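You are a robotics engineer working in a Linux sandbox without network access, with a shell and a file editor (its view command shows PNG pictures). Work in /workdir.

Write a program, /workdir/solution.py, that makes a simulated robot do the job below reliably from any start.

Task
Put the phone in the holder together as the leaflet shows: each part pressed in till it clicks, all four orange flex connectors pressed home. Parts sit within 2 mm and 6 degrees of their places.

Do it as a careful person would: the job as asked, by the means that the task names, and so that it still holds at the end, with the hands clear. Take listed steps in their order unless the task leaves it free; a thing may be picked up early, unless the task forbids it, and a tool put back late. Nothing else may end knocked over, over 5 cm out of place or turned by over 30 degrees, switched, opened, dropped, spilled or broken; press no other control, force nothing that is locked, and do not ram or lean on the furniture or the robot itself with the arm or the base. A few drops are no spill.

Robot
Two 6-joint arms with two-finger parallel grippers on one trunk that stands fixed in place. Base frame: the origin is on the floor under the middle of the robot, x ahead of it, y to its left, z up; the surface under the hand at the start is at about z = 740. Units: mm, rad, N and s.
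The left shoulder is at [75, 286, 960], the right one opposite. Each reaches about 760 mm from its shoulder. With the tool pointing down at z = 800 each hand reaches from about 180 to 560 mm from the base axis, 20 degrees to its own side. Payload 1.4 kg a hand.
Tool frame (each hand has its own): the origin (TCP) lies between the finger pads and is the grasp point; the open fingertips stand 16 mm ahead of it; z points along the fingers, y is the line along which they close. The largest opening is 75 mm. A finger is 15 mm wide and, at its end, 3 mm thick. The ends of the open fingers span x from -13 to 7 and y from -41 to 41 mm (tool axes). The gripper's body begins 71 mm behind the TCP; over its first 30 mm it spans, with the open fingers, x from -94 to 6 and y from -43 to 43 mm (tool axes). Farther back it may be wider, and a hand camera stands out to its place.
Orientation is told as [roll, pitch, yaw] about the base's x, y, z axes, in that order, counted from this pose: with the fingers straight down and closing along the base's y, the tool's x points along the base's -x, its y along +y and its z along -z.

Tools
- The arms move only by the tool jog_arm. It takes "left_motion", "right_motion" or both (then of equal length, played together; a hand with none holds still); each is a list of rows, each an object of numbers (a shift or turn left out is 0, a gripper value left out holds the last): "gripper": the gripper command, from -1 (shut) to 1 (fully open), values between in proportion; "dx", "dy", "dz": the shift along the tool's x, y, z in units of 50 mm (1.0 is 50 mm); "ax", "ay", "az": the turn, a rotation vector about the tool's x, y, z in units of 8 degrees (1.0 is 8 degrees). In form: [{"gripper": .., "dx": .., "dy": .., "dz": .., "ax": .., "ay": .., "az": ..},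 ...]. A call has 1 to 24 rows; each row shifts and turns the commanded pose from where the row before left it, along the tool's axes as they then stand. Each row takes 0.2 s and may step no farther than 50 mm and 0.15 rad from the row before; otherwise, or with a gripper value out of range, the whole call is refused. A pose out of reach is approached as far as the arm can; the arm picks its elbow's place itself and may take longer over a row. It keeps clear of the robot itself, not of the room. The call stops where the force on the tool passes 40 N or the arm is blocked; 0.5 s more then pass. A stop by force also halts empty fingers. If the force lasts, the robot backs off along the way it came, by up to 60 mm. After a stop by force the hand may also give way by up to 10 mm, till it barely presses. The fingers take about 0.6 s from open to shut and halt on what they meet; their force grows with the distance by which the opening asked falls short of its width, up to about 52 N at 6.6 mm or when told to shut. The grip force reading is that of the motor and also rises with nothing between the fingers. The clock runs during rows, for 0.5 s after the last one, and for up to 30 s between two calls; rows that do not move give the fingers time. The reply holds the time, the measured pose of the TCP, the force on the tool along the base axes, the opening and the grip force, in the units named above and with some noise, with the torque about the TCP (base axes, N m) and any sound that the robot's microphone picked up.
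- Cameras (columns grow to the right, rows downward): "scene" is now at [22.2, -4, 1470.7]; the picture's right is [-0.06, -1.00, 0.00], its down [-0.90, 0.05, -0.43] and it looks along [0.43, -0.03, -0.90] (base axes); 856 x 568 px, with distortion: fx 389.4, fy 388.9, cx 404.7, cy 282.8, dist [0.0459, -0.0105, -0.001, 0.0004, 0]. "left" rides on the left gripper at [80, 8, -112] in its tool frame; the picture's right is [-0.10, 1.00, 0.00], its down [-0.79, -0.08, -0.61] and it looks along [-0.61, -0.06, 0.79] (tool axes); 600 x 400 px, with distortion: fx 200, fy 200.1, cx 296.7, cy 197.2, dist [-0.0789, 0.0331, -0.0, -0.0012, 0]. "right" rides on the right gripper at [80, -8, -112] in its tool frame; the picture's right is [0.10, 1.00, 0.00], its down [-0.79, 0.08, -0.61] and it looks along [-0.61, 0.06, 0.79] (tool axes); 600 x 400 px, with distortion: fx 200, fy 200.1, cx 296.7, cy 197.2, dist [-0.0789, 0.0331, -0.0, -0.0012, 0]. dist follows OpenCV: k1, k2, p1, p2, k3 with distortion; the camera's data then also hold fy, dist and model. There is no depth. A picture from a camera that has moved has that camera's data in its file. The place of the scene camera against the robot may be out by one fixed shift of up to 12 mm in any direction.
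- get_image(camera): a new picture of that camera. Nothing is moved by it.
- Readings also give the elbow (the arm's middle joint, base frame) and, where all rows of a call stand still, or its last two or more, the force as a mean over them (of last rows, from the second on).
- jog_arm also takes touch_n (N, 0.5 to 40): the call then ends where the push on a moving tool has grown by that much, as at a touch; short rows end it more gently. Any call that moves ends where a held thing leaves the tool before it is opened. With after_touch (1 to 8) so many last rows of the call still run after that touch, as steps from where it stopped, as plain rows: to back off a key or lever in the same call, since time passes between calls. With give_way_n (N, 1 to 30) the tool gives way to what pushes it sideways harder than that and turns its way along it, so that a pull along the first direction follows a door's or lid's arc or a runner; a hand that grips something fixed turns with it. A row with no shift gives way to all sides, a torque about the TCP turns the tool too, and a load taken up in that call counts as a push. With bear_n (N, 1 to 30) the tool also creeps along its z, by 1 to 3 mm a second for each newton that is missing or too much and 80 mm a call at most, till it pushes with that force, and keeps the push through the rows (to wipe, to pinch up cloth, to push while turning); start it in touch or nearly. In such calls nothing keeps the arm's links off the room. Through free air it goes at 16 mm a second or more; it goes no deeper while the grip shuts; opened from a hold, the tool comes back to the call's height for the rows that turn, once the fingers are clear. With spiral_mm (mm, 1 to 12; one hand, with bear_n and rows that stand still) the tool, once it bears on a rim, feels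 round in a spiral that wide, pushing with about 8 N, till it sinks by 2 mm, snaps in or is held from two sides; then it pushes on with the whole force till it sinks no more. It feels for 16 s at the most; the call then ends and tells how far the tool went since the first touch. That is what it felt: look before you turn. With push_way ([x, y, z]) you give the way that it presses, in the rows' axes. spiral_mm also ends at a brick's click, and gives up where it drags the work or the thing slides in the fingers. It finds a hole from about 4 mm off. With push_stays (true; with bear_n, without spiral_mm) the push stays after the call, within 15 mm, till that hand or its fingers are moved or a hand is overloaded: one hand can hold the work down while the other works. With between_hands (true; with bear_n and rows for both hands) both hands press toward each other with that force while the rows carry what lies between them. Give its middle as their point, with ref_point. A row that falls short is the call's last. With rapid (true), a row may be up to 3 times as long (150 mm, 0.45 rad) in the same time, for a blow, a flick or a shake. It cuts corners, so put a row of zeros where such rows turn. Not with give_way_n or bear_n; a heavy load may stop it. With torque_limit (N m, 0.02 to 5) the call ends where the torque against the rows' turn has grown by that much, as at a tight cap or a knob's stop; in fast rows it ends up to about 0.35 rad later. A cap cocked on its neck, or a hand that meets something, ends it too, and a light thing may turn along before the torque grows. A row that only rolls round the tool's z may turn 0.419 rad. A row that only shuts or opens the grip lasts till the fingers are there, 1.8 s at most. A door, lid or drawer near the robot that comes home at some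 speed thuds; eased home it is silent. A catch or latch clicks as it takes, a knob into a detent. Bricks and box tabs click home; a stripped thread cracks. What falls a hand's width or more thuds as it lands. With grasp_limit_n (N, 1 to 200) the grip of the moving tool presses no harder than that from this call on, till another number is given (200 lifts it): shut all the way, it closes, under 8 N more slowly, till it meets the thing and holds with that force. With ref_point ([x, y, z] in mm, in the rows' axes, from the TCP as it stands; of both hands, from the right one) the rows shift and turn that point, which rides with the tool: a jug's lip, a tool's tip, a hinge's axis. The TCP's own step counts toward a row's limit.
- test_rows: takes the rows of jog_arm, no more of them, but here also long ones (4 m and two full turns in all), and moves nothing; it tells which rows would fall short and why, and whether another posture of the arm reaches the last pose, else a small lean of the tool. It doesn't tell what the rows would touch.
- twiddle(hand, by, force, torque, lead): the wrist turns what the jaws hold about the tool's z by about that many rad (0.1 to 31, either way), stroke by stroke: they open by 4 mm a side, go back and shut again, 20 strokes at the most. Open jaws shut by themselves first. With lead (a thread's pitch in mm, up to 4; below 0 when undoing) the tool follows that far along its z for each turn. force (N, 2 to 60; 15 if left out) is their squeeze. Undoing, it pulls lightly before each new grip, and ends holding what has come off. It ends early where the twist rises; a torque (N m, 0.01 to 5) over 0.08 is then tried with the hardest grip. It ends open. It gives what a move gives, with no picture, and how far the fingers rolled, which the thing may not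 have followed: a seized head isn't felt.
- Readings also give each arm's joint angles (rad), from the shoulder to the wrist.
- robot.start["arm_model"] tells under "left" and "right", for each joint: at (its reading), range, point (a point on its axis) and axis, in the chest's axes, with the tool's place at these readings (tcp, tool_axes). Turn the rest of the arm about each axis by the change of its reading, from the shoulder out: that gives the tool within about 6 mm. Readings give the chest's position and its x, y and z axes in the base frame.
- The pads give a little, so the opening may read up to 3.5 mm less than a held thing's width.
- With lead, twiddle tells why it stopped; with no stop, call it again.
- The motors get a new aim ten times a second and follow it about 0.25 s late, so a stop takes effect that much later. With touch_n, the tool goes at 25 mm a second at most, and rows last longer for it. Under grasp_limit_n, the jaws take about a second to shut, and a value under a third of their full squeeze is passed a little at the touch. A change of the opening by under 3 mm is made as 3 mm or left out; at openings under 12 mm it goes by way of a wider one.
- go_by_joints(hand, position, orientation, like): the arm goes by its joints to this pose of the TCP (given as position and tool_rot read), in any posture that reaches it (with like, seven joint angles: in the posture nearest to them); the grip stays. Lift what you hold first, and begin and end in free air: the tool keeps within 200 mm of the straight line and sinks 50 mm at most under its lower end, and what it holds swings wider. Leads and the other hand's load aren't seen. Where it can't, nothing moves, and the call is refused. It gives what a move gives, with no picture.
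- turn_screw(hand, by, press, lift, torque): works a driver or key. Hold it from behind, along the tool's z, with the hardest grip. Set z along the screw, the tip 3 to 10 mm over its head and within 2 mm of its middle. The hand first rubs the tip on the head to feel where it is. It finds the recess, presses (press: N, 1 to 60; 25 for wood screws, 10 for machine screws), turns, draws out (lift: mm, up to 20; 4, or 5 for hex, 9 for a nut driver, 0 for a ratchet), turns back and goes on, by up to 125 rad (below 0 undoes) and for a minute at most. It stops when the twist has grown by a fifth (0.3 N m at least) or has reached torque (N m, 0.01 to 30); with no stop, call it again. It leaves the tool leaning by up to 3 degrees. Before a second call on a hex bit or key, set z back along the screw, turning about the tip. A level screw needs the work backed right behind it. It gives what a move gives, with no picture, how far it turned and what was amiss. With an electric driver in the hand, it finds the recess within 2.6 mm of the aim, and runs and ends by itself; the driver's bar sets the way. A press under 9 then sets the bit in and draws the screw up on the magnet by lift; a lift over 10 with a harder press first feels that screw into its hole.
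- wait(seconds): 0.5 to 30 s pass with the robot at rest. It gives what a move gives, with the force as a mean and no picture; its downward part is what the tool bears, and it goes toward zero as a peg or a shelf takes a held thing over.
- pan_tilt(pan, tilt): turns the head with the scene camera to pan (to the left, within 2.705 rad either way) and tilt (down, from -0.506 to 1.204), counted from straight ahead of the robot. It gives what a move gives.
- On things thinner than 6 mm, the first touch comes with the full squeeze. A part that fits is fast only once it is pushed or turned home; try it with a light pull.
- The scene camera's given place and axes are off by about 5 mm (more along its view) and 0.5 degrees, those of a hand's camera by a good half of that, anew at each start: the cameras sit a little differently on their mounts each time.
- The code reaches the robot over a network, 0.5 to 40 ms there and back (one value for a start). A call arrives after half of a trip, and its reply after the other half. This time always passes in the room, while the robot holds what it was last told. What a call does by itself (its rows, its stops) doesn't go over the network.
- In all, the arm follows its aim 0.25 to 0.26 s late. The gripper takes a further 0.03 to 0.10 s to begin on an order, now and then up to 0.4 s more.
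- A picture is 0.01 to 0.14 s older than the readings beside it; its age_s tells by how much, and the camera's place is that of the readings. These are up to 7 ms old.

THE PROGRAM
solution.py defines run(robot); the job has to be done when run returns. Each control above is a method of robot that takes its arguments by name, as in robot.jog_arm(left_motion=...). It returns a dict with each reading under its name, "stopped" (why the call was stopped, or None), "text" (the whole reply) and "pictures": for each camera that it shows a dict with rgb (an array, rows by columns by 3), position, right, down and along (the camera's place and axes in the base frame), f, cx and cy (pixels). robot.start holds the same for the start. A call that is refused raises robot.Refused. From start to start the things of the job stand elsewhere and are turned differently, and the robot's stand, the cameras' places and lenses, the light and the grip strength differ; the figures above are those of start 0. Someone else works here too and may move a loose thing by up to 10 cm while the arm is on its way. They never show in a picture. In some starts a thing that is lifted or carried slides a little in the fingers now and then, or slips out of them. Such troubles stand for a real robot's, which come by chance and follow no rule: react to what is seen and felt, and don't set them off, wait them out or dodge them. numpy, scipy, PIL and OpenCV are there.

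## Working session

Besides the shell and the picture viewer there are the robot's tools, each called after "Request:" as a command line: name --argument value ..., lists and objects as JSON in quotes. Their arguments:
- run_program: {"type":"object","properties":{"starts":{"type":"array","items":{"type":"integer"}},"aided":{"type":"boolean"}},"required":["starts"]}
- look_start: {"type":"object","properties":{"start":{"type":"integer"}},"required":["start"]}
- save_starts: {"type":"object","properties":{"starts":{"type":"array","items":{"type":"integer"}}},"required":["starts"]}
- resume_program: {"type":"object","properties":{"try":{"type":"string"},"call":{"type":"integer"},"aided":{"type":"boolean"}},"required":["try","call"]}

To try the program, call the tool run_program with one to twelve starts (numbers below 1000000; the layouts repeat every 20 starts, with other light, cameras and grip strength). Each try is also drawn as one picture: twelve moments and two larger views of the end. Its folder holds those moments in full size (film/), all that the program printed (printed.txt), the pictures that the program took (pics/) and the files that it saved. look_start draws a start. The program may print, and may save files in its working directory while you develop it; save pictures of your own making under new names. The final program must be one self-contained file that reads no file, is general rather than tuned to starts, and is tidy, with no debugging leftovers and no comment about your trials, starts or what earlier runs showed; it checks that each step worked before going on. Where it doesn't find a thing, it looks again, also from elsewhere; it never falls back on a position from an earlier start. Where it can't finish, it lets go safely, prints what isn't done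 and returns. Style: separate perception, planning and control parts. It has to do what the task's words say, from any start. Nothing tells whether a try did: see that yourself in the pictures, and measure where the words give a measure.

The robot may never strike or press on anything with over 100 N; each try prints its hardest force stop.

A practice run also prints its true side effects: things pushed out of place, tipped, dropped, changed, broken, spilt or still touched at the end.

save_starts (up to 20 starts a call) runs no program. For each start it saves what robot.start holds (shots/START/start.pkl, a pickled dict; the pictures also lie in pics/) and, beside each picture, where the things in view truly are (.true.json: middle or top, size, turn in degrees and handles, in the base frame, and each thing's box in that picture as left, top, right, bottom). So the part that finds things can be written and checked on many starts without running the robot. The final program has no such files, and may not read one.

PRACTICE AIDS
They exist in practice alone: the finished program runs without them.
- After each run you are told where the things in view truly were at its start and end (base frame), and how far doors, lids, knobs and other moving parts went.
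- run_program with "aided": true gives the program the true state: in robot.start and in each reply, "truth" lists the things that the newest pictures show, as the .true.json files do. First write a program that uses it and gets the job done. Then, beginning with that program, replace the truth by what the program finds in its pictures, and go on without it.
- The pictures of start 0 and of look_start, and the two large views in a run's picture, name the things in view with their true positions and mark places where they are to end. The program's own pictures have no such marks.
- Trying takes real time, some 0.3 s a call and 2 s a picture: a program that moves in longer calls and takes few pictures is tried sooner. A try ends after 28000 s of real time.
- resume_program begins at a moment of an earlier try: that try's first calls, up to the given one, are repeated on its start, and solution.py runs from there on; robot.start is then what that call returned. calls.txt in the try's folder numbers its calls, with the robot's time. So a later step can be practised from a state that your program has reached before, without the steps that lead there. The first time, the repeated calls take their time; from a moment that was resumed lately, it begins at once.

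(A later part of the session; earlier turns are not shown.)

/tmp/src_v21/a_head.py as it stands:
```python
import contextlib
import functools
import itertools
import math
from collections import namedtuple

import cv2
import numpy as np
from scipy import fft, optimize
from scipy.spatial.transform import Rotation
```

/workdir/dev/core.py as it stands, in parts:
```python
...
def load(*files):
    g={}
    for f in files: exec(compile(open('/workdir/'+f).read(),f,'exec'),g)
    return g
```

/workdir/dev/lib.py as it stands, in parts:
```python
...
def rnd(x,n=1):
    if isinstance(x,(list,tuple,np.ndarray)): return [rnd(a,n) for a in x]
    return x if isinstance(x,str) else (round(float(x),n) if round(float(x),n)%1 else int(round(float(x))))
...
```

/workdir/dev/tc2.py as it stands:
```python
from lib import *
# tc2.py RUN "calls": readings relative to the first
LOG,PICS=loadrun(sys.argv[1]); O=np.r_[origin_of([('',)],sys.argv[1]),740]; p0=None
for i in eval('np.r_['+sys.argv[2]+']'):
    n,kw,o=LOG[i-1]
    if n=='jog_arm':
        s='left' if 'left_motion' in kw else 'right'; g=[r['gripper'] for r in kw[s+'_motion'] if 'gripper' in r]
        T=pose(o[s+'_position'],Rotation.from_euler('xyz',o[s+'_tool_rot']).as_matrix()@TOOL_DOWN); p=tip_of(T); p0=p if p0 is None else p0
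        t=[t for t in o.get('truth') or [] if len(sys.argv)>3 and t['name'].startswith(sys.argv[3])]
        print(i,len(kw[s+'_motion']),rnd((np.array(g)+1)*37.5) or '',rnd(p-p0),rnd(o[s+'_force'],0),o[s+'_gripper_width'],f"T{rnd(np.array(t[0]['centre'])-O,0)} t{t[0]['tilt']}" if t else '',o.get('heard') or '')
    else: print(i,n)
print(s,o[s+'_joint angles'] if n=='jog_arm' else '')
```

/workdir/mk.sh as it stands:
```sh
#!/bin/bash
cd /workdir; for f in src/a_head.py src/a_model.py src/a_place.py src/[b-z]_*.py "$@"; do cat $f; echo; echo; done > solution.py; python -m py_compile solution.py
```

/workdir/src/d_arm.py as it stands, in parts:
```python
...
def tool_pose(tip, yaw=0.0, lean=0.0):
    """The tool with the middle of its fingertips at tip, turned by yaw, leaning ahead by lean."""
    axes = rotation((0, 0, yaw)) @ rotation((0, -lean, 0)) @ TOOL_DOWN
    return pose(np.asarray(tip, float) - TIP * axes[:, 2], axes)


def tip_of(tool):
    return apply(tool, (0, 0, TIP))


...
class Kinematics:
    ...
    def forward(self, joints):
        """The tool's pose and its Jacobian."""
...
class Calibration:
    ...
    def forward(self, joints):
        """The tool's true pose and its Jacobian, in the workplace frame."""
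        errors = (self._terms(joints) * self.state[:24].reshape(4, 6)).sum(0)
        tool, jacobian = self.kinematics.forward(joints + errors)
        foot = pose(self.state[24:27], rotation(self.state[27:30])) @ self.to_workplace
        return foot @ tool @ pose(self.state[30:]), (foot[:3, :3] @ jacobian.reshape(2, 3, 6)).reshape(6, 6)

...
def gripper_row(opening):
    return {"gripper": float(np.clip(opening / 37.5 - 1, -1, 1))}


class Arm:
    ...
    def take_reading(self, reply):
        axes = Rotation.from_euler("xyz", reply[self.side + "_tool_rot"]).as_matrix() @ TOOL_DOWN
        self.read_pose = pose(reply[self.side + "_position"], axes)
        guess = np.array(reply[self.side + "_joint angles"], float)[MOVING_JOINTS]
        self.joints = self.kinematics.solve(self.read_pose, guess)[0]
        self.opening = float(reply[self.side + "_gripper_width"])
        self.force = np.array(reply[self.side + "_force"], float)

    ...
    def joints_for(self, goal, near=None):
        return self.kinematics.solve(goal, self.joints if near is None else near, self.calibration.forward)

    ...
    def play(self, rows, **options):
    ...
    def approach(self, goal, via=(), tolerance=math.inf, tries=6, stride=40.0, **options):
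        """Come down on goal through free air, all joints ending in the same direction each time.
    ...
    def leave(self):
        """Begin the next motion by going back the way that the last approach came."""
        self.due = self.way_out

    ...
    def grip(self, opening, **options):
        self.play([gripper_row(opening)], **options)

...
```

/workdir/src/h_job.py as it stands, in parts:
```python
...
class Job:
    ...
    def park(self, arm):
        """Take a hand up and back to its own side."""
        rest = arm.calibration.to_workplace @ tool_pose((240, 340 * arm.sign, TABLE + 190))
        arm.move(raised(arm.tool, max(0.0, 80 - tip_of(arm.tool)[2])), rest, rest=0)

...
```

Request:
run_program --starts '[205]' --aided true

```text
start 205: the program ran to its end; ended at 73 s after 54 calls; force stops 0; side effects: none; picture: runs/024_start205/film.png
truly, at the start (base frame, mm): earpiece middle [351.0, 382.0, 745.0], turned -110.0 degrees; light sensor middle [311.0, 375.0, 752.0], turned -85.0 degrees; logic board middle [466.0, 265.0, 751.0], turned -95.0 degrees; copper shield middle [339.0, 285.0, 744.0], turned -101.0 degrees; tin shield middle [403.0, 258.0, 744.0], turned -82.0 degrees; main camera middle [397.0, 356.0, 745.0], turned -78.0 degrees; wide-angle camera middle [414.0, 325.0, 752.0], turned -95.0 degrees; port board middle [313.0, -93.0, 745.0], turned -82.0 degrees; brass shield middle [372.0, -174.0, 744.0], turned -81.0 degrees; vibration motor middle [314.0, -187.0, 752.0], turned -90.0 degrees; loudspeaker middle [406.0, -87.0, 745.0], turned -106.0 degrees; earphone jack middle [358.0, -123.0, 745.0], turned -81.0 degrees; pouch battery middle [469.0, -89.0, 752.0], turned -92.0 degrees; camera cover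 middle [483.0, 371.0, 750.0], turned -83.0 degrees; speaker cover middle [468.0, -187.0, 750.0], turned -94.0 degrees; display connector middle [431.0, 128.0, 765.0], turned to 120.0 degrees (shut 0.0, open 125.0)
truly, at the end (base frame, mm): earpiece middle [351.0, 382.0, 745.0], turned -110.0 degrees; light sensor middle [311.0, 375.0, 752.0], turned -85.0 degrees; logic board middle [466.0, 265.0, 751.0], turned -95.0 degrees; copper shield middle [339.0, 285.0, 744.0], turned -101.0 degrees; tin shield middle [403.0, 258.0, 744.0], turned -82.0 degrees; main camera middle [397.0, 356.0, 745.0], turned -78.0 degrees; wide-angle camera middle [414.0, 325.0, 752.0], turned -95.0 degrees; port board middle [313.0, -93.0, 745.0], turned -82.0 degrees; brass shield middle [372.0, -174.0, 744.0], turned -81.0 degrees; vibration motor middle [314.0, -187.0, 752.0], turned -90.0 degrees; loudspeaker middle [406.0, -87.0, 745.0], turned -106.0 degrees; earphone jack middle [358.0, -123.0, 745.0], turned -81.0 degrees; pouch battery middle [469.0, -89.0, 752.0], turned -92.0 degrees; camera cover middle [483.0, 371.0, 750.0], turned -83.0 degrees; speaker cover middle [468.0, -187.0, 750.0], turned -94.0 degrees; port connector middle [426.0, 55.0, 766.0], turned to 120.0 degrees (shut 0.0, open 125.0)
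truly, parts that move: display connector turns from 0 (shut) to 125 (open) degrees: 120 at the start, 120 to 120 on the way, 120 at the end; port connector turns from 0 (shut) to 125 (open) degrees: 120 at the start, 120 to 120 on the way, 120 at the end
[-4 -4 8 1 -3 -1]-8 [-4 -4 7 1 -3 -1]-7 [-4 -4 7 1 -3 -1]-7 [-3 -4 7 1 -3 -1]-6 [-3 -3 6 2 -3 -1]-6 G[-2 1 6 0 0 -1]5 [-2 2 5 0 0 0]4
[3 8 -19 11 -1 -6]1 [3 8 -17 9 1 -5]0 [4 7 -16 8 1 -5]-0 [4 7 -16 8 1 -5]0 [4 7 -15 7 1 -5]0 G[4 13 -24 8 3 -3]-9 [4 14 -26 9 3 -3]-7
[0 -7 20 -11 3 6]-2 [0 -7 20 -11 3 6]-3 [0 -7 20 -12 3 7]-3 [0 -7 20 -12 3 7]-3 [0 -7 19 -11 3 7]-3 G[0 -8 28 -19 2 6]5 [0 -9 31 -22 3 6]4
[-3 -1 5 -5 -5 -4]-2 [-2 -2 7 -7 -3 -2]1 [-2 -2 7 -8 -3 -2]1 [-2 -2 8 -8 -3 -2]1 [-2 -2 8 -8 -3 -2]1 G[-1 8 -7 -4 0 0]2 [0 5 5 -7 1 0]0
[-3 -3 3 -5 -3 -2]1 [-3 -3 3 -6 -3 -2]0 [-3 -3 4 -7 -3 -2]1 [-3 -3 4 -7 -3 -2]-0 [-3 -4 5 -7 -3 -2]0 G[-3 1 -3 -8 0 0]-8 [-3 2 -4 -7 0 0]-8
[3 3 3 -3 4 1]-1 [4 6 -2 1 5 1]-4 [4 5 -2 1 5 1]-5 [4 4 0 -1 7 2]-4 [4 4 0 -1 7 2]-4 G[3 4 0 -1 4 1]0 [3 4 0 -1 4 1]1
[3 4 0 -1 4 1]-0 [3 4 0 -1 4 1]2 [3 4 0 0 4 1]0 [4 4 -1 0 4 1]-0 [4 4 -1 0 4 1]0 [4 4 -1 0 4 1]0 [4 4 -1 0 4 0]-0 [4 4 -1 0 4 0]0
```

```bash
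cd /workdir && cat > dev/x5.py <<'EOF'
import pickle
def run(robot):
    job=Job(robot)
    for arm in job.arms: job.park(arm)
    arm=job.arms[1]; goal=tool_pose((426,34,800),1.55,0.15)@np.eye(4); goal=arm.calibration.to_workplace@goal
    arm.approach(goal); arm.approach(goal); J=arm.joints_for(goal)[0]
    def rep(): 
        return str(np.round((arm.joints-J)*1000).astype(int).tolist()[:4]).replace(', ',' ')+f'{arm.force[0]:.0f}'
    def wait(t=0.5): arm.take_reading(robot.wait(seconds=t))
    for name,f in (('G',lambda k:arm.grip(20+10*(k%2))),('Gsame',lambda k:arm.grip(30)),('G+rows',lambda k:arm.play([{**gripper_row(20+10*(k%2)),'dz':1e-3*(-1)**k},{},{},{}])),('rows',lambda k:arm.play([{}]*6)),('tiny',lambda k:arm.play([{'dz':1e-3*(-1)**k},{},{},{}])),('G,{}',lambda k:arm.play([gripper_row(20+10*(k%2)),{}]))):
        o=[name,rep()]
        for k in range(6): f(k); o.append(rep())
        print(*o)
    arm.sag=arm.sag+(J-arm.joints); arm.leave(); arm.approach(goal); sag=arm.sag
    for rest in (1,3):
        o=['rest',rest]
        for k in range(7):
            arm.sag=sag; arm.leave(); arm.approach(goal,rest=rest); o.append(rep())
        print(*o)
EOF
./mk.sh dev/x5.py
```

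```text
(no output)
```

Request:
resume_program --try "024_start205" --call 1 --aided true

```text
start 205: the program crashed; ended at 2 s after 0 calls; force stops 0; side effects: none; picture: runs/025_start205/film.png
truly, at the start (base frame, mm): earpiece middle [351.0, 382.0, 745.0], turned -110.0 degrees; light sensor middle [311.0, 375.0, 752.0], turned -85.0 degrees; logic board middle [466.0, 265.0, 751.0], turned -95.0 degrees; copper shield middle [339.0, 285.0, 744.0], turned -101.0 degrees; tin shield middle [403.0, 258.0, 744.0], turned -82.0 degrees; main camera middle [397.0, 356.0, 745.0], turned -78.0 degrees; wide-angle camera middle [414.0, 325.0, 752.0], turned -95.0 degrees; port board middle [313.0, -93.0, 745.0], turned -82.0 degrees; brass shield middle [372.0, -174.0, 744.0], turned -81.0 degrees; vibration motor middle [314.0, -187.0, 752.0], turned -90.0 degrees; loudspeaker middle [406.0, -87.0, 745.0], turned -106.0 degrees; earphone jack middle [358.0, -123.0, 745.0], turned -81.0 degrees; pouch battery middle [469.0, -89.0, 752.0], turned -92.0 degrees; camera cover middle [483.0, 371.0, 750.0], turned -83.0 degrees; speaker cover middle [468.0, -187.0, 750.0], turned -94.0 degrees; display connector middle [431.0, 128.0, 765.0], turned to 120.0 degrees (shut 0.0, open 125.0)
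truly, at the end (base frame, mm): earpiece middle [351.0, 382.0, 745.0], turned -110.0 degrees; light sensor middle [311.0, 375.0, 752.0], turned -85.0 degrees; logic board middle [466.0, 265.0, 751.0], turned -95.0 degrees; copper shield middle [339.0, 285.0, 744.0], turned -101.0 degrees; tin shield middle [403.0, 258.0, 744.0], turned -82.0 degrees; main camera middle [397.0, 356.0, 745.0], turned -78.0 degrees; wide-angle camera middle [414.0, 325.0, 752.0], turned -95.0 degrees; port board middle [313.0, -93.0, 745.0], turned -82.0 degrees; brass shield middle [372.0, -174.0, 744.0], turned -81.0 degrees; vibration motor middle [314.0, -187.0, 752.0], turned -90.0 degrees; loudspeaker middle [406.0, -87.0, 745.0], turned -106.0 degrees; earphone jack middle [358.0, -123.0, 745.0], turned -81.0 degrees; pouch battery middle [469.0, -89.0, 752.0], turned -92.0 degrees; camera cover middle [483.0, 371.0, 750.0], turned -83.0 degrees; speaker cover middle [468.0, -187.0, 750.0], turned -94.0 degrees; phone frame middle [426.0, 100.0, 757.0], turned -90.0 degrees
truly, parts that move: display connector turns from 0 (shut) to 125 (open) degrees: 120 at the start, 120 to 120 on the way, 120 at the end
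Traceback (most recent call last):
  File "solution.py", line 1916, in run
    job=Job(robot)
  File "solution.py", line 1620, in __init__
    self.arms = [Arm(robot, side) for side in ("left", "right")]
                 ~~~^^^^^^^^^^^^^
  File "solution.py", line 732, in __init__
    self.mount = self.given_mount = inverse(self.read_pose) @ camera_of(start["pictures"][side])
                                                                        ~~~~~~~~~~~~~~~~~^^^^^^
KeyError: 'left'
```

Request:
run_program --starts '[205]' --aided true

```text
start 205: the program ran to its end; ended at 91 s after 55 calls; force stops 0; side effects: none; picture: runs/026_start205/film.png
truly, at the start (base frame, mm): earpiece middle [351.0, 382.0, 745.0], turned -110.0 degrees; light sensor middle [311.0, 375.0, 752.0], turned -85.0 degrees; logic board middle [466.0, 265.0, 751.0], turned -95.0 degrees; copper shield middle [339.0, 285.0, 744.0], turned -101.0 degrees; tin shield middle [403.0, 258.0, 744.0], turned -82.0 degrees; main camera middle [397.0, 356.0, 745.0], turned -78.0 degrees; wide-angle camera middle [414.0, 325.0, 752.0], turned -95.0 degrees; port board middle [313.0, -93.0, 745.0], turned -82.0 degrees; brass shield middle [372.0, -174.0, 744.0], turned -81.0 degrees; vibration motor middle [314.0, -187.0, 752.0], turned -90.0 degrees; loudspeaker middle [406.0, -87.0, 745.0], turned -106.0 degrees; earphone jack middle [358.0, -123.0, 745.0], turned -81.0 degrees; pouch battery middle [469.0, -89.0, 752.0], turned -92.0 degrees; camera cover middle [483.0, 371.0, 750.0], turned -83.0 degrees; speaker cover middle [468.0, -187.0, 750.0], turned -94.0 degrees; display connector middle [431.0, 128.0, 765.0], turned to 120.0 degrees (shut 0.0,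 open 125.0)
truly, at the end (base frame, mm): earpiece middle [351.0, 382.0, 745.0], turned -110.0 degrees; light sensor middle [311.0, 375.0, 752.0], turned -85.0 degrees; logic board middle [466.0, 265.0, 751.0], turned -95.0 degrees; copper shield middle [339.0, 285.0, 744.0], turned -101.0 degrees; tin shield middle [403.0, 258.0, 744.0], turned -82.0 degrees; main camera middle [397.0, 356.0, 745.0], turned -78.0 degrees; wide-angle camera middle [414.0, 325.0, 752.0], turned -95.0 degrees; port board middle [313.0, -93.0, 745.0], turned -82.0 degrees; brass shield middle [372.0, -174.0, 744.0], turned -81.0 degrees; vibration motor middle [314.0, -187.0, 752.0], turned -90.0 degrees; loudspeaker middle [406.0, -87.0, 745.0], turned -106.0 degrees; earphone jack middle [358.0, -123.0, 745.0], turned -81.0 degrees; pouch battery middle [469.0, -89.0, 752.0], turned -92.0 degrees; camera cover middle [483.0, 371.0, 750.0], turned -83.0 degrees; speaker cover middle [468.0, -187.0, 750.0], turned -94.0 degrees; port connector middle [426.0, 55.0, 766.0], turned to 120.0 degrees (shut 0.0, open 125.0)
truly, parts that move: display connector turns from 0 (shut) to 125 (open) degrees: 120 at the start, 120 to 120 on the way, 120 at the end; port connector turns from 0 (shut) to 125 (open) degrees: 120 at the start, 120 to 120 on the way, 120 at the end
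G [3 -2 3 0]0 [4 4 0 -1]5 [4 6 -3 1]0 [3 6 -4 2]-0 [3 6 -3 1]-1 [3 6 -3 1]0 [3 6 -4 2]-0
Gsame [3 6 -4 2]-0 [3 6 -4 2]-0 [3 6 -4 2]-0 [3 6 -4 2]-0 [3 6 -4 2]-1 [3 6 -4 2]-0 [3 6 -4 2]-1
G+rows [3 6 -4 2]-1 [2 5 -6 -1]-6 [4 5 4 -3]-4 [3 6 1 -2]1 [3 7 -8 0]-6 [4 5 -4 -1]3 [3 1 5 -5]4
rows [3 1 5 -5]4 [3 3 2 -2]4 [4 3 3 -3]3 [3 5 -1 1]3 [3 4 0 0]2 [3 4 1 0]2 [3 4 1 0]2
tiny [3 4 1 0]2 [2 4 0 0]-2 [3 5 -1 1]-1 [3 3 3 -3]-1 [4 3 3 -2]-4 [3 3 7 -3]6 [3 3 8 -4]5
G,{} [3 3 8 -4]5 [5 4 7 -2]7 [4 5 7 -2]1 [4 5 6 -2]2 [4 5 6 -2]0 [4 5 6 -2]1 [4 5 6 -2]1
rest 1 [-1 -3 -5 5]-4 [-2 -7 10 -6]-7 [-3 -7 12 -10]1 [1 1 -16 13]-2 [1 -6 17 -10]-4 [-1 -8 17 -11]3 [-1 -5 6 -4]1
rest 3 [0 -4 5 -6]-0 [-1 -6 9 -6]1 [-1 -8 15 -9]-8 [0 -10 24 -14]5 [0 -8 15 -9]-2 [1 -5 3 -3]-8 [0 -4 8 -7]-6
```

```bash
cd /workdir && cat > dev/x5.py <<'EOF'
import pickle
def run(robot):
    job=Job(robot); D=[]
    for arm in job.arms: job.park(arm)
    arm=job.arms[1]; last={}
    old=arm.take_reading
    def tr(r): old(r); last['w']=np.r_[r['right_force'],np.array(r['right_wrist_torque'])*1000]; last['t']=r['clock']
    arm.take_reading=tr
    for gi,goal in enumerate((tool_pose((426,34,800),1.55,0.15),tool_pose((400,-60,800),0,0))):
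        goal=arm.calibration.to_workplace@goal
        arm.approach(goal); arm.approach(goal); arm.approach(goal); J=arm.joints_for(goal)[0]; sag=arm.sag; arm.grip(20); op=[20]
        def rec(): return np.r_[arm.joints-J,arm.kinematics.forward(arm.joints)[1].T@last['w'],tip_of(arm.tool)-tip_of(goal),last['t']]
        def G(): op[0]=50-op[0]; arm.grip(op[0])
        run0=arm.rows_through
        for name,f,tail in (('empty',lambda:arm.play([{}]),[{}]),('same',lambda:arm.grip(op[0]),[{}]),('G',G,[{}]),('G after rest0',G,[]),('G after rest6',G,[{}]*6),('G after Grows',G,None),('G after slow',G,'slow')):
            for k in range(7 if gi==0 else 5):
                if tail=='slow':
                    arm.rows_through=lambda path:(lambda R:R[:4]+[{k:v/3 for k,v in r.items()} for r in R[4:] for _ in range(3)]+[{}])(run0(path))
                else: arm.rows_through=lambda path:run0(path)+(tail if tail is not None else [gripper_row(op[0])]*3)
                arm.sag=sag; arm.leave(); arm.approach(goal,rest=0); o=[rec()]
                for _ in range(3): f(); o.append(rec())
                D.append((gi,name,np.array(o)))
        arm.rows_through=run0
    pickle.dump(D,open('d.pkl','wb'))
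EOF
./mk.sh dev/x5.py
```

```text
(no output)
```

Request:
run_program --starts '[205]' --aided true

```text
start 205: the program ran to its end; ended at 467 s after 346 calls; force stops 0; side effects: none; picture: runs/027_start205/film.png
truly, at the start (base frame, mm): earpiece middle [351.0, 382.0, 745.0], turned -110.0 degrees; light sensor middle [311.0, 375.0, 752.0], turned -85.0 degrees; logic board middle [466.0, 265.0, 751.0], turned -95.0 degrees; copper shield middle [339.0, 285.0, 744.0], turned -101.0 degrees; tin shield middle [403.0, 258.0, 744.0], turned -82.0 degrees; main camera middle [397.0, 356.0, 745.0], turned -78.0 degrees; wide-angle camera middle [414.0, 325.0, 752.0], turned -95.0 degrees; port board middle [313.0, -93.0, 745.0], turned -82.0 degrees; brass shield middle [372.0, -174.0, 744.0], turned -81.0 degrees; vibration motor middle [314.0, -187.0, 752.0], turned -90.0 degrees; loudspeaker middle [406.0, -87.0, 745.0], turned -106.0 degrees; earphone jack middle [358.0, -123.0, 745.0], turned -81.0 degrees; pouch battery middle [469.0, -89.0, 752.0], turned -92.0 degrees; camera cover middle [483.0, 371.0, 750.0], turned -83.0 degrees; speaker cover middle [468.0, -187.0, 750.0], turned -94.0 degrees; display connector middle [431.0, 128.0, 765.0], turned to 120.0 degrees (shut 0.0, open 125.0)
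truly, at the end (base frame, mm): earpiece middle [351.0, 382.0, 745.0], turned -110.0 degrees; light sensor middle [311.0, 375.0, 752.0], turned -85.0 degrees; logic board middle [466.0, 265.0, 751.0], turned -95.0 degrees; copper shield middle [339.0, 285.0, 744.0], turned -101.0 degrees; tin shield middle [403.0, 258.0, 744.0], turned -82.0 degrees; main camera middle [397.0, 356.0, 745.0], turned -78.0 degrees; wide-angle camera middle [414.0, 325.0, 752.0], turned -95.0 degrees; port board middle [313.0, -93.0, 745.0], turned -82.0 degrees; brass shield middle [372.0, -174.0, 744.0], turned -81.0 degrees; vibration motor middle [314.0, -187.0, 752.0], turned -90.0 degrees; loudspeaker middle [406.0, -87.0, 745.0], turned -106.0 degrees; earphone jack middle [358.0, -123.0, 745.0], turned -81.0 degrees; pouch battery middle [469.0, -89.0, 752.0], turned -92.0 degrees; camera cover middle [483.0, 371.0, 750.0], turned -83.0 degrees; speaker cover middle [468.0, -187.0, 750.0], turned -94.0 degrees; port connector middle [426.0, 55.0, 766.0], turned to 120.0 degrees (shut 0.0, open 125.0)
truly, parts that move: display connector turns from 0 (shut) to 125 (open) degrees: 120 at the start, 120 to 120 on the way, 120 at the end; port connector turns from 0 (shut) to 125 (open) degrees: 120 at the start, 120 to 120 on the way, 120 at the end
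```

```bash
cd /workdir/dev && cat > /tmp/q.py <<'EOF'
import sys; sys.path.insert(0,'/workdir/dev')
from lib import *
D=pickle.load(open(sorted(glob.glob('/workdir/runs/*/d.pkl'))[-1],'rb'))
for gi in (0,1):
  for name in dict.fromkeys(n for g,n,o in D):
    A=np.array([o for g,n,o in D if (g,n)==(gi,name)])
    sd=np.sqrt(A[:,:,12:14].var(0).sum(1)); mv=np.sqrt((np.diff(A[:,:,12:14],axis=1)**2).sum(2).mean(0))
    print(gi,f'{name:14}','scatter',rnd(sd),'moves',rnd(mv),'mean',rnd(A[:,0,12:15].mean(0)),rnd(A[:,3,12:15].mean(0)),'dt',rnd(np.diff(A[:,:,15]).mean()))
A=np.array([o for g,n,o in D if (g,n)==(0,'G')])
for o in A: print(*[str(rnd(r[:4]*1000,0))+str(rnd(r[6:10]/100,0)) for r in o])
EOF
python /tmp/q.py | sed 's/, / /g'
```

```text
0 empty          scatter [0.8 0.8 0.8 0.7] moves [0.3 0.1 0.1] mean [-0.5 -1.3 -0.2] [-0.5 -1.1 -0.3] dt 0.7
0 same           scatter [1.2 0.9 0.9 0.9] moves [0.6 0.1 0.1] mean [0.6 -1.8 -0.9] [0.8 -1.8 -1.4] dt 0.7
0 G              scatter [0.7 0.9 1.4 1.1] moves [0.7 1.2 0.4] mean [1.5 -2.5 -1.8] [1.9 -2.3 -2.5] dt 1
0 G after rest0  scatter [0.7 1.1 1 1.1] moves [0.9 1 0.7] mean [1.6 -2.5 -2.5] [2.4 -2.2 -2.7] dt 1
0 G after rest6  scatter [1.2 1 0.9 0.9] moves [0.7 0.7 0.1] mean [1.7 -3.2 -4.4] [2.4 -3.2 -4.6] dt 1
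0 G after Grows  scatter [0.8 1.7 1.9 1.8] moves [1.2 0.6 0.7] mean [3.3 -3.2 -4.4] [3.5 -3.5 -5.7] dt 1.1
0 G after slow   scatter [1 1.6 1.5 1.7] moves [2.3 1.6 0.6] mean [4.6 -3.1 -2.8] [4.3 -3.8 -4] dt 1
1 empty          scatter [1 1 1 1] moves [0.3 0.1 0] mean [0.2 -0.8 -0.5] [0.2 -0.7 -0.8] dt 0.7
1 same           scatter [0.7 0.7 0.7 0.6] moves [0.1 0.1 0.1] mean [-0.1 -0.3 -0.5] [-0.2 -0.4 -0.7] dt 0.7
1 G              scatter [0.7 0.6 0.5 0.5] moves [1.3 0.9 0.6] mean [-0.6 -1.2 -1.3] [-0.1 -1.3 -1.9] dt 0.9
1 G after rest0  scatter [0.7 0.9 0.9 1] moves [0.9 0.4 1] mean [-1.4 -0.7 -1.5] [-0.2 -0.5 -2.1] dt 1
1 G after rest6  scatter [0.6 1.3 1 0.9] moves [0.9 0.7 0.7] mean [-1.6 -0.9 -1.7] [-1.6 -1.5 -3.2] dt 1
1 G after Grows  scatter [0.5 0.7 1.2 1.3] moves [0.9 0.9 0.3] mean [-1.1 -0.8 -3] [-0.9 -0.8 -3.4] dt 1
1 G after slow   scatter [1.2 1.3 1.4 1.4] moves [0.5 1.2 0.3] mean [-1.7 -2.4 -2.9] [-1 -2.6 -3.2] dt 1
[-6 0 8 -3][-1 10 18 16] [-7 1 4 1][-7 0 0 0] [-7 2 1 3][0 0 -2 -2] [-7 2 1 3][5 -1 -2 -3]
[-4 6 -6 8][-1 17 30 26] [-5 7 -6 5][-4 18 32 28] [-4 8 -10 8][1 -7 -7 -4] [-5 7 -9 8][-2 -11 -12 -7]
[-5 14 -15 12][-1 -10 -13 -10] [-6 13 -15 11][-6 2 2 1] [-6 13 -14 11][-5 2 2 1] [-6 13 -15 11][-4 -5 -2 1]
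[-5 7 1 0][-5 -11 -11 -6] [-5 8 9 -10][-1 11 18 15] [-5 7 10 -11][-2 -3 -3 -2] [-6 7 10 -11][-3 -4 -2 0]
[-6 3 -8 8][-2 -9 -2 3] [-8 0 6 -1][0 -10 -11 -7] [-7 5 -8 5][-2 18 33 29] [-7 2 -5 2][0 5 3 1]
[-5 6 -9 6][-3 -11 -4 2] [-6 6 -5 1][-3 -9 -6 -2] [-5 15 -20 3][-2 -5 -2 1] [-5 17 -22 8][-2 20 33 28]
[-6 14 -16 10][5 -11 -11 -6] [-4 17 -21 12][-2 14 26 24] [-5 15 -13 9][1 -8 -15 -13] [-5 15 -14 9][-3 -4 -2 -1]
```

```bash
cd /workdir/dev && sed -n '/hover vibra/,/hover louds/p' ../runs/023_start211/notes.txt | cut -c1-125 | grep -v "TROUB\|search\|held" | head -24; python tc2.py 023_start211 362:376 vib | sed 's/, / /g' | cut -c1-70
```

```text
684 c351 p69 hover vibratio [-111.4 -287.1 9.9] [0.6 -0.1 0 0] 0.55 T[-0.6 0.1 0.6] y0 t0/0
691 c355 p69 grip r [-1.1 0 0.4] 8.9 9.8 lean -0.4 yaw 0.0 n 4
706 c364 p71 put vibratio [-0.2 -0.3 0] [0.6 0 0] 0.66 T[-0.4 0.3 1.6] y1 t0/0 1
725 c377 p71 press vibratio False [-10.1 -4.7 26.8] [32.4 -58.2 25.3] [1.6 -2.2 -7.2] n 11
737 c383 p73 put vibratio [0.6 0 0] [0.7 0.1 0] 0.88 T[0.6 0.3 1.6] y-2 t0/0 2
768 c401 p74 press vibratio False [-0.8 1.4 26.7] [27.7 -63.2 24.6] [-0.8 1 -7.6] n 11
772 c404 p75 put vibratio [0.7 0.1 0] [0.6 -0.2 0] 0.48 T[0.6 -0.7 1.6] y-2 t0/0 1
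779 c407 p76 hover vibratio [28.4 -58.6 18.1] [0.5 -0.1 0 0] 0.61 T[-0.4 -0.4 0.4] y-2 t0/0
809 c422 p80 hover vibratio [30.5 -60.8 18.5] [0.2 0.3 0 0.6] 0.92 T[-0.1 -0.5 0] y-8 t18/18
814 c424 p81 hover vibratio [30.3 -60.7 18.3] [-0.1 0.2 -0.2 0.6] 0.88 T[0 -0.5 0.2] y-8 t18/12
914 c467 p89 press vibratio False [-2.1 1 29.3] [31 -55.3 23.8] [-0.4 2.6 -8.1] n 13
926 c473 p91 put vibratio [-0.3 0.3 0] [0.6 0 0] 0.90 T[0.6 0.3 1.6] y-3 t0/0 2
945 c484 p92 press vibratio True [-0.5 -0.5 21.6] [27.8 -63.9 25.6] [-0.6 1.8 -7] n 7
953 c487 p93 hover earphone [-48.1 -223.8 3] [0 -0.1 0 -0.5] 0.85 T[0.1 -0.2 0] y0 t0/0
958 c490 p93 grip r [0.9 0 0] 11.1 12.0 lean -0.4 yaw 9.6 n 3
970 c498 p95 put earphone [0.3 0.4 0] [-0.6 -0.1 -1.2] 0.88 T[0.4 0.2 1.1] y0 t0/0 1
994 c514 p95 press earphone False [-7.5 -6 25.5] [25.8 -72.2 27.1] [0.8 -2.3 -8.2] n 12
997 c517 p96 put earphone [-0.6 -0.1 -1.2] [0.2 0.4 0.6] 0.89 T[0.4 0.2 1.1] y0 t0/0 1
1016 c530 p96 press earphone False [-8.9 -3.9 26.8] [26.6 -70.8 26.3] [0.5 -2.7 -7.7] n 11
1019 c533 p97 put earphone [0.2 0.4 0.6] [0.3 0.4 1] 0.88 T[0.4 0.2 1.1] y0 t0/0 1
1022 c535 p98 hover earphone [22 -71.9 18.1] [0.1 0 0 -0.8] 0.86 T[0 -0.1 -0.1] y-0 t0/0
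1094 c573 p105 press earphone False [-1.3 0.2 25] [26.2 -69.4 25.6] [0.2 1.5 -8] n 11
1097 c576 p106 put earphone [1.6 0.4 -0.9] [0.6 -0.4 0.6] 0.91 T[0.4 0.2 0.1] y0 t0/0 1
1104 c580 p106 press earphone True [4.4 -3.8 10.4] [26.1 -70.1 26.3] [-0.2 0.8 -5.2] n 2
362 8  [0 0 0] [-5 -6 1] 13.7 T[27 -58 20] t0 
363 1 [30] [0.1 -0.1 -0.1] [-2 -1 0] 30.0 T[27 -58 20] t0 
364 get_image
365 1 [0] [0.3 -0.3 -0.2] [-1 -1 0] 0.0 T[27 -58 20] t0 
366 6  [2.8 -0.1 -8.4] [4 3 2] 0.0 T[27 -58 20] t1 
367 2  [3.2 0.5 -9.8] [-4 -4 6] 0.0 T[28 -58 20] t1 
368 2  [3.5 -0.7 -11.3] [1 1 9] 0.0 T[28 -58 19] t8 
369 2  [3.8 -0.9 -12.1] [-3 -3 11] 0.0 T[28 -58 19] t8 
370 1  [4.1 -1.1 -12.6] [-7 -6 14] 0.0 T[28 -58 19] t8 
371 1  [4.5 -1.6 -12.9] [0 2 17] 0.0 T[28 -57 19] t8 
372 14  [4.6 -1.7 -13.1] [-10 -7 15] 0.0 T[29 -57 19] t8 
373 2  [4.4 -1.6 -13.9] [-8 -6 17] 0.0 T[29 -57 19] t8 
374 2  [4.2 -1.7 -14.4] [-5 -3 21] 0.0 T[29 -57 19] t8 
375 2  [4 -2.1 -15.1] [-4 0 24] 0.0 T[29 -57 19] t9 
right [0.714 1.121 0.0 0.939 0.696 1.894 0.709]
```

```bash
cd /workdir && wc -l src/* && cat mk.sh && cat src/a_head.py src/d_arm.py
```

```text
   11 src/a_head.py
  130 src/a_model.py
   38 src/a_place.py
  270 src/b_render.py
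  127 src/c_align.py
  289 src/d_arm.py
  190 src/e_world.py
  311 src/f_find.py
  224 src/g_plan.py
  303 src/h_job.py
 1893 total
#!/bin/bash
cd /workdir; for f in src/a_head.py src/a_model.py src/a_place.py src/[b-z]_*.py "$@"; do cat $f; echo; echo; done > solution.py; python -m py_compile solution.py
import contextlib
import functools
import itertools
import math
from collections import namedtuple

import cv2
import numpy as np
from scipy import fft, optimize
from scipy.spatial.transform import Rotation

# ---------------------------------------------------------------------------
# Control: one arm
# ---------------------------------------------------------------------------

TOOL_DOWN = np.diag([-1.0, 1.0, -1.0])
TIP = 16.0
UP = np.array([0.0, 0.0, 1.0])
MOVING_JOINTS = [0, 1, 3, 4, 5, 6]
FRICTION = np.array([3.3, 3.3, 0.8, 7.5, 8.0, 6.5]) / 1000     # how far each joint trails its command
RUN_UP = np.array([9, 12, 8, -22, 20, 20]) / 1000              # a last stretch that takes up all play
RUN_UP_LENGTH = 7.5
BLOCKED = 13.0      # an upward force that is more than friction shows
ASTRAY = 4.0        # a hand that keeps missing its goal by this much is held back by something
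ABOVE_ALL = 36.0    # no part of the work reaches this height


class Trouble(Exception):
    """A step did not go as planned."""


def tool_pose(tip, yaw=0.0, lean=0.0):
    """The tool with the middle of its fingertips at tip, turned by yaw, leaning ahead by lean."""
    axes = rotation((0, 0, yaw)) @ rotation((0, -lean, 0)) @ TOOL_DOWN
    return pose(np.asarray(tip, float) - TIP * axes[:, 2], axes)


def tip_of(tool):
    return apply(tool, (0, 0, TIP))


def shifted(transform, shift):
    return pose(shift) @ transform


def raised(transform, height):
    return shifted(transform, height * UP)


class Kinematics:
    """The arm's chain of joints, as the robot describes it, in the base frame."""

    def __init__(self, model, chest):
        self.zero = np.array(model["at"], float)[MOVING_JOINTS]
        self.limits = np.array(model["range"], float)[MOVING_JOINTS].T
        self.points = apply(chest, model["point"])[MOVING_JOINTS]
        self.axes = np.array([unit(chest[:3, :3] @ model["axis"][k]) for k in MOVING_JOINTS])
        u, _, v = np.linalg.svd(np.array(model["tool_axes"], float).T)
        self.tool = chest @ pose(model["tcp"], u @ v)

    def forward(self, joints):
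        """The tool's pose and its Jacobian."""
        turn, shift, axes, points = np.eye(3), np.zeros(3), np.empty((6, 3)), np.empty((6, 3))
        for k, angle in enumerate(joints - self.zero):
            axes[k], points[k] = turn @ self.axes[k], turn @ self.points[k] + shift
            turn = turn @ rotation(self.axes[k] * angle)
            shift = points[k] - turn @ self.points[k]
        tool = pose(shift, turn) @ self.tool
        return tool, np.vstack([np.cross(axes, tool[:3, 3] - points).T, axes.T])

    def solve(self, goal, joints, forward=None):
        """Joint angles near the given ones that reach goal, and by how much they miss it."""
        before = math.inf
        for _ in range(40):
            tool, jacobian = (forward or self.forward)(joints)
            miss = twist_between(tool, goal) * LEVER
            distance = np.linalg.norm(miss)
            if distance < 0.005 or abs(before - distance) < 0.01 * distance:
                break
            before, jacobian = distance, jacobian * LEVER[:, None]
            step = np.linalg.solve(jacobian.T @ jacobian + 9 * np.eye(6), jacobian.T @ miss)
            joints = np.clip(joints + step / max(1.0, np.abs(step).max() / 0.5), *self.limits)
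        return joints, distance


class Calibration:
    """Where the tool truly is in the workplace at given joint readings; learnt from each look.

    A Kalman filter over the joints' play, offsets, sag and scale, the pose of the arm's
    foot, and a shift of the tool.
    """

    SPREAD = np.r_[[0.003] * 6, [0.04] * 6, [0.04] * 6, [0.015] * 6, [25] * 3, [0.02] * 3, [1.5] * 3]
    MIDDLE = np.array([0.4, 0.7, 1.7, 0.7, 1.57, 0.4])

    def __init__(self, kinematics, workplace):
        self.kinematics, self.to_workplace = kinematics, inverse(workplace)
        self.state, self.covariance = np.zeros(len(self.SPREAD)), np.diag(self.SPREAD ** 2)
        self.last_joints = self.MIDDLE

    def _terms(self, joints):
        """For each joint, the factors of its play, offset, sag and scale."""
        tool, jacobian = self.kinematics.forward(joints)
        to_weight = tool[:3, :3] @ (-30, 0, -130)
        load = (jacobian[2] + jacobian[3] * to_weight[1] - jacobian[4] * to_weight[0]) / 300
        return np.array([np.exp(-np.abs(joints - self.last_joints) / 0.15), np.ones(6), load, joints - self.MIDDLE])

    def forward(self, joints):
        """The tool's true pose and its Jacobian, in the workplace frame."""
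        errors = (self._terms(joints) * self.state[:24].reshape(4, 6)).sum(0)
        tool, jacobian = self.kinematics.forward(joints + errors)
        foot = pose(self.state[24:27], rotation(self.state[27:30])) @ self.to_workplace
        return foot @ tool @ pose(self.state[30:]), (foot[:3, :3] @ jacobian.reshape(2, 3, 6)).reshape(6, 6)

    def expect(self, joints, mount):
        """The camera's expected pose, the covariance of that, and its slope by the state."""
        kept = np.r_[self._terms(joints)[0], np.ones(27)]
        self.state, self.last_joints = self.state * kept, joints
        self.covariance = self.covariance * np.outer(kept, kept) + np.diag((1 - kept ** 2) * self.SPREAD ** 2)
        self.covariance[:6, :6] += np.eye(6) * 0.001 ** 2
        tool, jacobian = self.forward(joints)
        camera = tool @ mount
        by_joint = jacobian_at(jacobian, camera[:3, 3] - tool[:3, 3])
        by_foot = jacobian_at(np.eye(6), camera[:3, 3] - self.state[24:27])
        by_tool = np.vstack([tool[:3, :3], np.zeros((3, 3))])
        slope = np.hstack([by_joint * factors for factors in self._terms(joints)] + [by_foot, by_tool])
        return camera, slope @ self.covariance @ slope.T, slope

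    def learn(self, slope, surprise, noise):
        gain = self.covariance @ slope.T @ np.linalg.inv(slope @ self.covariance @ slope.T + noise)
        self.state = self.state + gain @ surprise
        self.covariance = self.covariance - gain @ slope @ self.covariance
        self.covariance = (self.covariance + self.covariance.T) / 2


def jacobian_at(jacobian, offset):
    """The Jacobian of a point that rides at this offset from the one it was given for."""
    return np.vstack([jacobian[:3] + np.cross(jacobian[3:].T, offset).T, jacobian[3:]])


def gripper_row(opening):
    return {"gripper": float(np.clip(opening / 37.5 - 1, -1, 1))}


class Arm:
    """Moves one arm by true poses in the workplace frame."""

    def __init__(self, robot, side):
        self.robot, self.side, self.sign = robot, side, 1 if side == "left" else -1
        start = robot.start
        chest = pose(start["chest position"], np.array(start["chest axes"], float).T)
        self.kinematics = Kinematics(start["arm_model"][side], chest)
        self.calibration = Calibration(self.kinematics, pose((0, 0, TABLE)))
        self.take_reading(start)
        self.command = self.joints
        self.sag = np.zeros(6)      # how far the joints hang behind their command, friction aside
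        self.mount = self.given_mount = inverse(self.read_pose) @ camera_of(start["pictures"][side])
        self.blur = 0.8
        self.sounds, self.way_out, self.due = [], [], []

    def take_reading(self, reply):
        axes = Rotation.from_euler("xyz", reply[self.side + "_tool_rot"]).as_matrix() @ TOOL_DOWN
        self.read_pose = pose(reply[self.side + "_position"], axes)
        guess = np.array(reply[self.side + "_joint angles"], float)[MOVING_JOINTS]
        self.joints = self.kinematics.solve(self.read_pose, guess)[0]
        self.opening = float(reply[self.side + "_gripper_width"])
        self.force = np.array(reply[self.side + "_force"], float)

    @property
    def tool(self):
        return self.calibration.forward(self.joints)[0]

    def joints_for(self, goal, near=None):
        return self.kinematics.solve(goal, self.joints if near is None else near, self.calibration.forward)

    def joints_along(self, goals, stride):
        """Joint angles, a row apart: the way out if one is due, then through these poses.

        The fingertips go straight; the hand turns as it would if each joint moved evenly.
        """
        path, self.due = [self.joints] + self.due, []
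        for goal in goals:
            first = path[-1]
            start = self.calibration.forward(first)[0]
            twist = twist_between(start, goal)
            last = self.joints_for(goal, first if np.linalg.norm(twist * LEVER) < 60 else Calibration.MIDDLE)[0]
            count = max(1, math.ceil(max(np.linalg.norm(twist[:3]) / stride, np.abs(last - first).max() / 0.16)))
            for share in np.arange(1, count) / count:
                joints = first + share * (last - first)
                tool, tip = self.calibration.forward(joints)[0], tip_of(start) + share * (tip_of(goal) - tip_of(start))
                path.append(self.joints_for(shifted(tool, tip - tip_of(tool)), joints)[0])
            path.append(last)
        return path[1:]

    def rows_through(self, path):
        """Rows that take the commanded pose through these joint angles in turn."""
        rows, here = [], self.kinematics.forward(self.command)[0]
        for joints in path:
            start, there = here, self.kinematics.forward(joints)[0]
            twist = twist_between(start, there)
            count = max(1, math.ceil(max(np.linalg.norm(twist[:3]) / 49, np.linalg.norm(twist[3:]) / 0.148)))
            for k in range(count):
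                before, here = here, nudged(start, twist * (k + 1) / count)
                step = inverse(before) @ here
                values = np.r_[step[:3, 3] / 50, np.degrees(rotation_vector(step[:3, :3])) / 8]
                rows.append(dict(zip(("dx", "dy", "dz", "ax", "ay", "az"), map(float, values))))
        return rows

    def play(self, rows, **options):
        for first in range(0, len(rows), 24):
            reply = self.robot.jog_arm(**{self.side + "_motion": rows[first:first + 24]}, **options)
            self.take_reading(reply)
            if reply.get("heard"):
                self.sounds.append(reply["heard"])
            if reply["stopped"]:
                self.command = self.joints
                raise Trouble(f"the {self.side} arm stopped: {reply['stopped']}")
            if "out of reach" in reply["text"]:
                self.command = self.joints + self.sag
                raise Trouble(f"the {self.side} arm fell short")

    def run(self, path, rest=1, opening=None):
        """Lead the joints through these angles; a new opening is made once the hand is up."""
        led = [joints + self.sag for joints in path]
        rows = self.rows_through(led) + [{}] * rest
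        if opening is not None:
            heights = [tip_of(self.calibration.forward(joints)[0])[2] for joints in [self.joints] + path]
            up = int(np.argmax(np.array(heights) >= min(max(heights) - 1, ABOVE_ALL)))
            first = min(len(self.rows_through(led[:up])) + (up > 0), len(rows) - 1)
            rows[first] = {**rows[first], **gripper_row(opening)}
        self.play(rows)
        self.command = led[-1]

    def with_friction(self, path):
        """The path with each joint led by its friction, the way that it is then moving."""
        led, before, lead = [], self.joints, np.zeros(6)
        for joints in path:
            lead = np.clip(lead + 5 * (joints - before), -FRICTION, FRICTION)
            led.append(joints + lead)
            before = joints
        return led

    def move(self, *goals, stride=40.0, **options):
        """Go straight through poses."""
        self.run(self.with_friction(self.joints_along(goals, stride)), **options)

    def approach(self, goal, via=(), tolerance=math.inf, tries=6, stride=40.0, **options):
        """Come down on goal through free air, all joints ending in the same direction each time.

        The sag is learnt from each attempt.  Returns the fingertips' error.
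        """
        *path, last = self.joints_along([*via, raised(goal, RUN_UP_LENGTH)], stride)
        joints, miss = self.joints_for(goal, last)
        if miss > 0.5:
            raise Trouble(f"the {self.side} arm cannot reach {tip_of(goal).round()}")
        jacobian = jacobian_at(self.calibration.forward(joints)[1], TIP * goal[:3, 2])[:3]
        run_up = RUN_UP + np.linalg.pinv(jacobian) @ (-RUN_UP_LENGTH * UP - jacobian @ RUN_UP)
        lead, path = FRICTION * np.sign(RUN_UP), self.with_friction(path)
        self.way_out, sag = [joints - run_up * share for share in (0.3, 1)], self.sag
        for attempt in range(tries):
            self.run(path + [joints + lead - run_up * share for share in (1, 1, 2 / 3, 1 / 3, 0)], **options)
            error = tip_of(self.tool) - tip_of(goal)
            if self.force[2] > BLOCKED and error[2] > 0.5:
                self.sag = sag
                raise Trouble(f"the {self.side} hand has come down on something")
            if self.force[2] < BLOCKED:
                self.sag = self.sag + (joints - self.joints) * (0.9 if np.linalg.norm(error) > 2 else 0.5)
            else:
                self.sag = self.sag - 0.25 * run_up
            if np.linalg.norm(error * (1, 1, 0.7)) < tolerance * (1 + 0.25 * max(0, attempt - 2)):
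                return error
            path = self.with_friction(self.way_out)
        if np.linalg.norm(error) > ASTRAY:
            self.sag, self.command = sag, self.joints + sag
            raise Trouble(f"the {self.side} hand does not get to {tip_of(goal).round()}")
        return error

    def leave(self):
        """Begin the next motion by going back the way that the last approach came."""
        self.due = self.way_out

    def urge(self, shifts):
        """Carry the command through these shifts, whatever the fingers rest on."""
        here, to_base = self.kinematics.forward(self.command)[0], self.calibration.to_workplace[:3, :3].T
        self.run([self.kinematics.solve(shifted(here, to_base @ shift), self.command)[0] - self.sag
                  for shift in shifts], rest=0)

    def push_on(self, depth):
        self.urge(np.linspace(0, -depth * UP, math.ceil(depth / 2.5) + 1)[1:])

    def rock(self, reach):
        """Lead the pressing fingers a little to all sides and back."""
        self.urge(reach * np.array([(share * x, share * y, 0) for x, y in ((1, 0), (0, 1))
                                    for share in (0.5, 1, 0.3, -0.4, -1, -0.5, 0)]))

    def grip(self, opening, **options):
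        self.play([gripper_row(opening)], **options)

    def holds(self, width):
        return abs(self.opening - width) < 2.5
```

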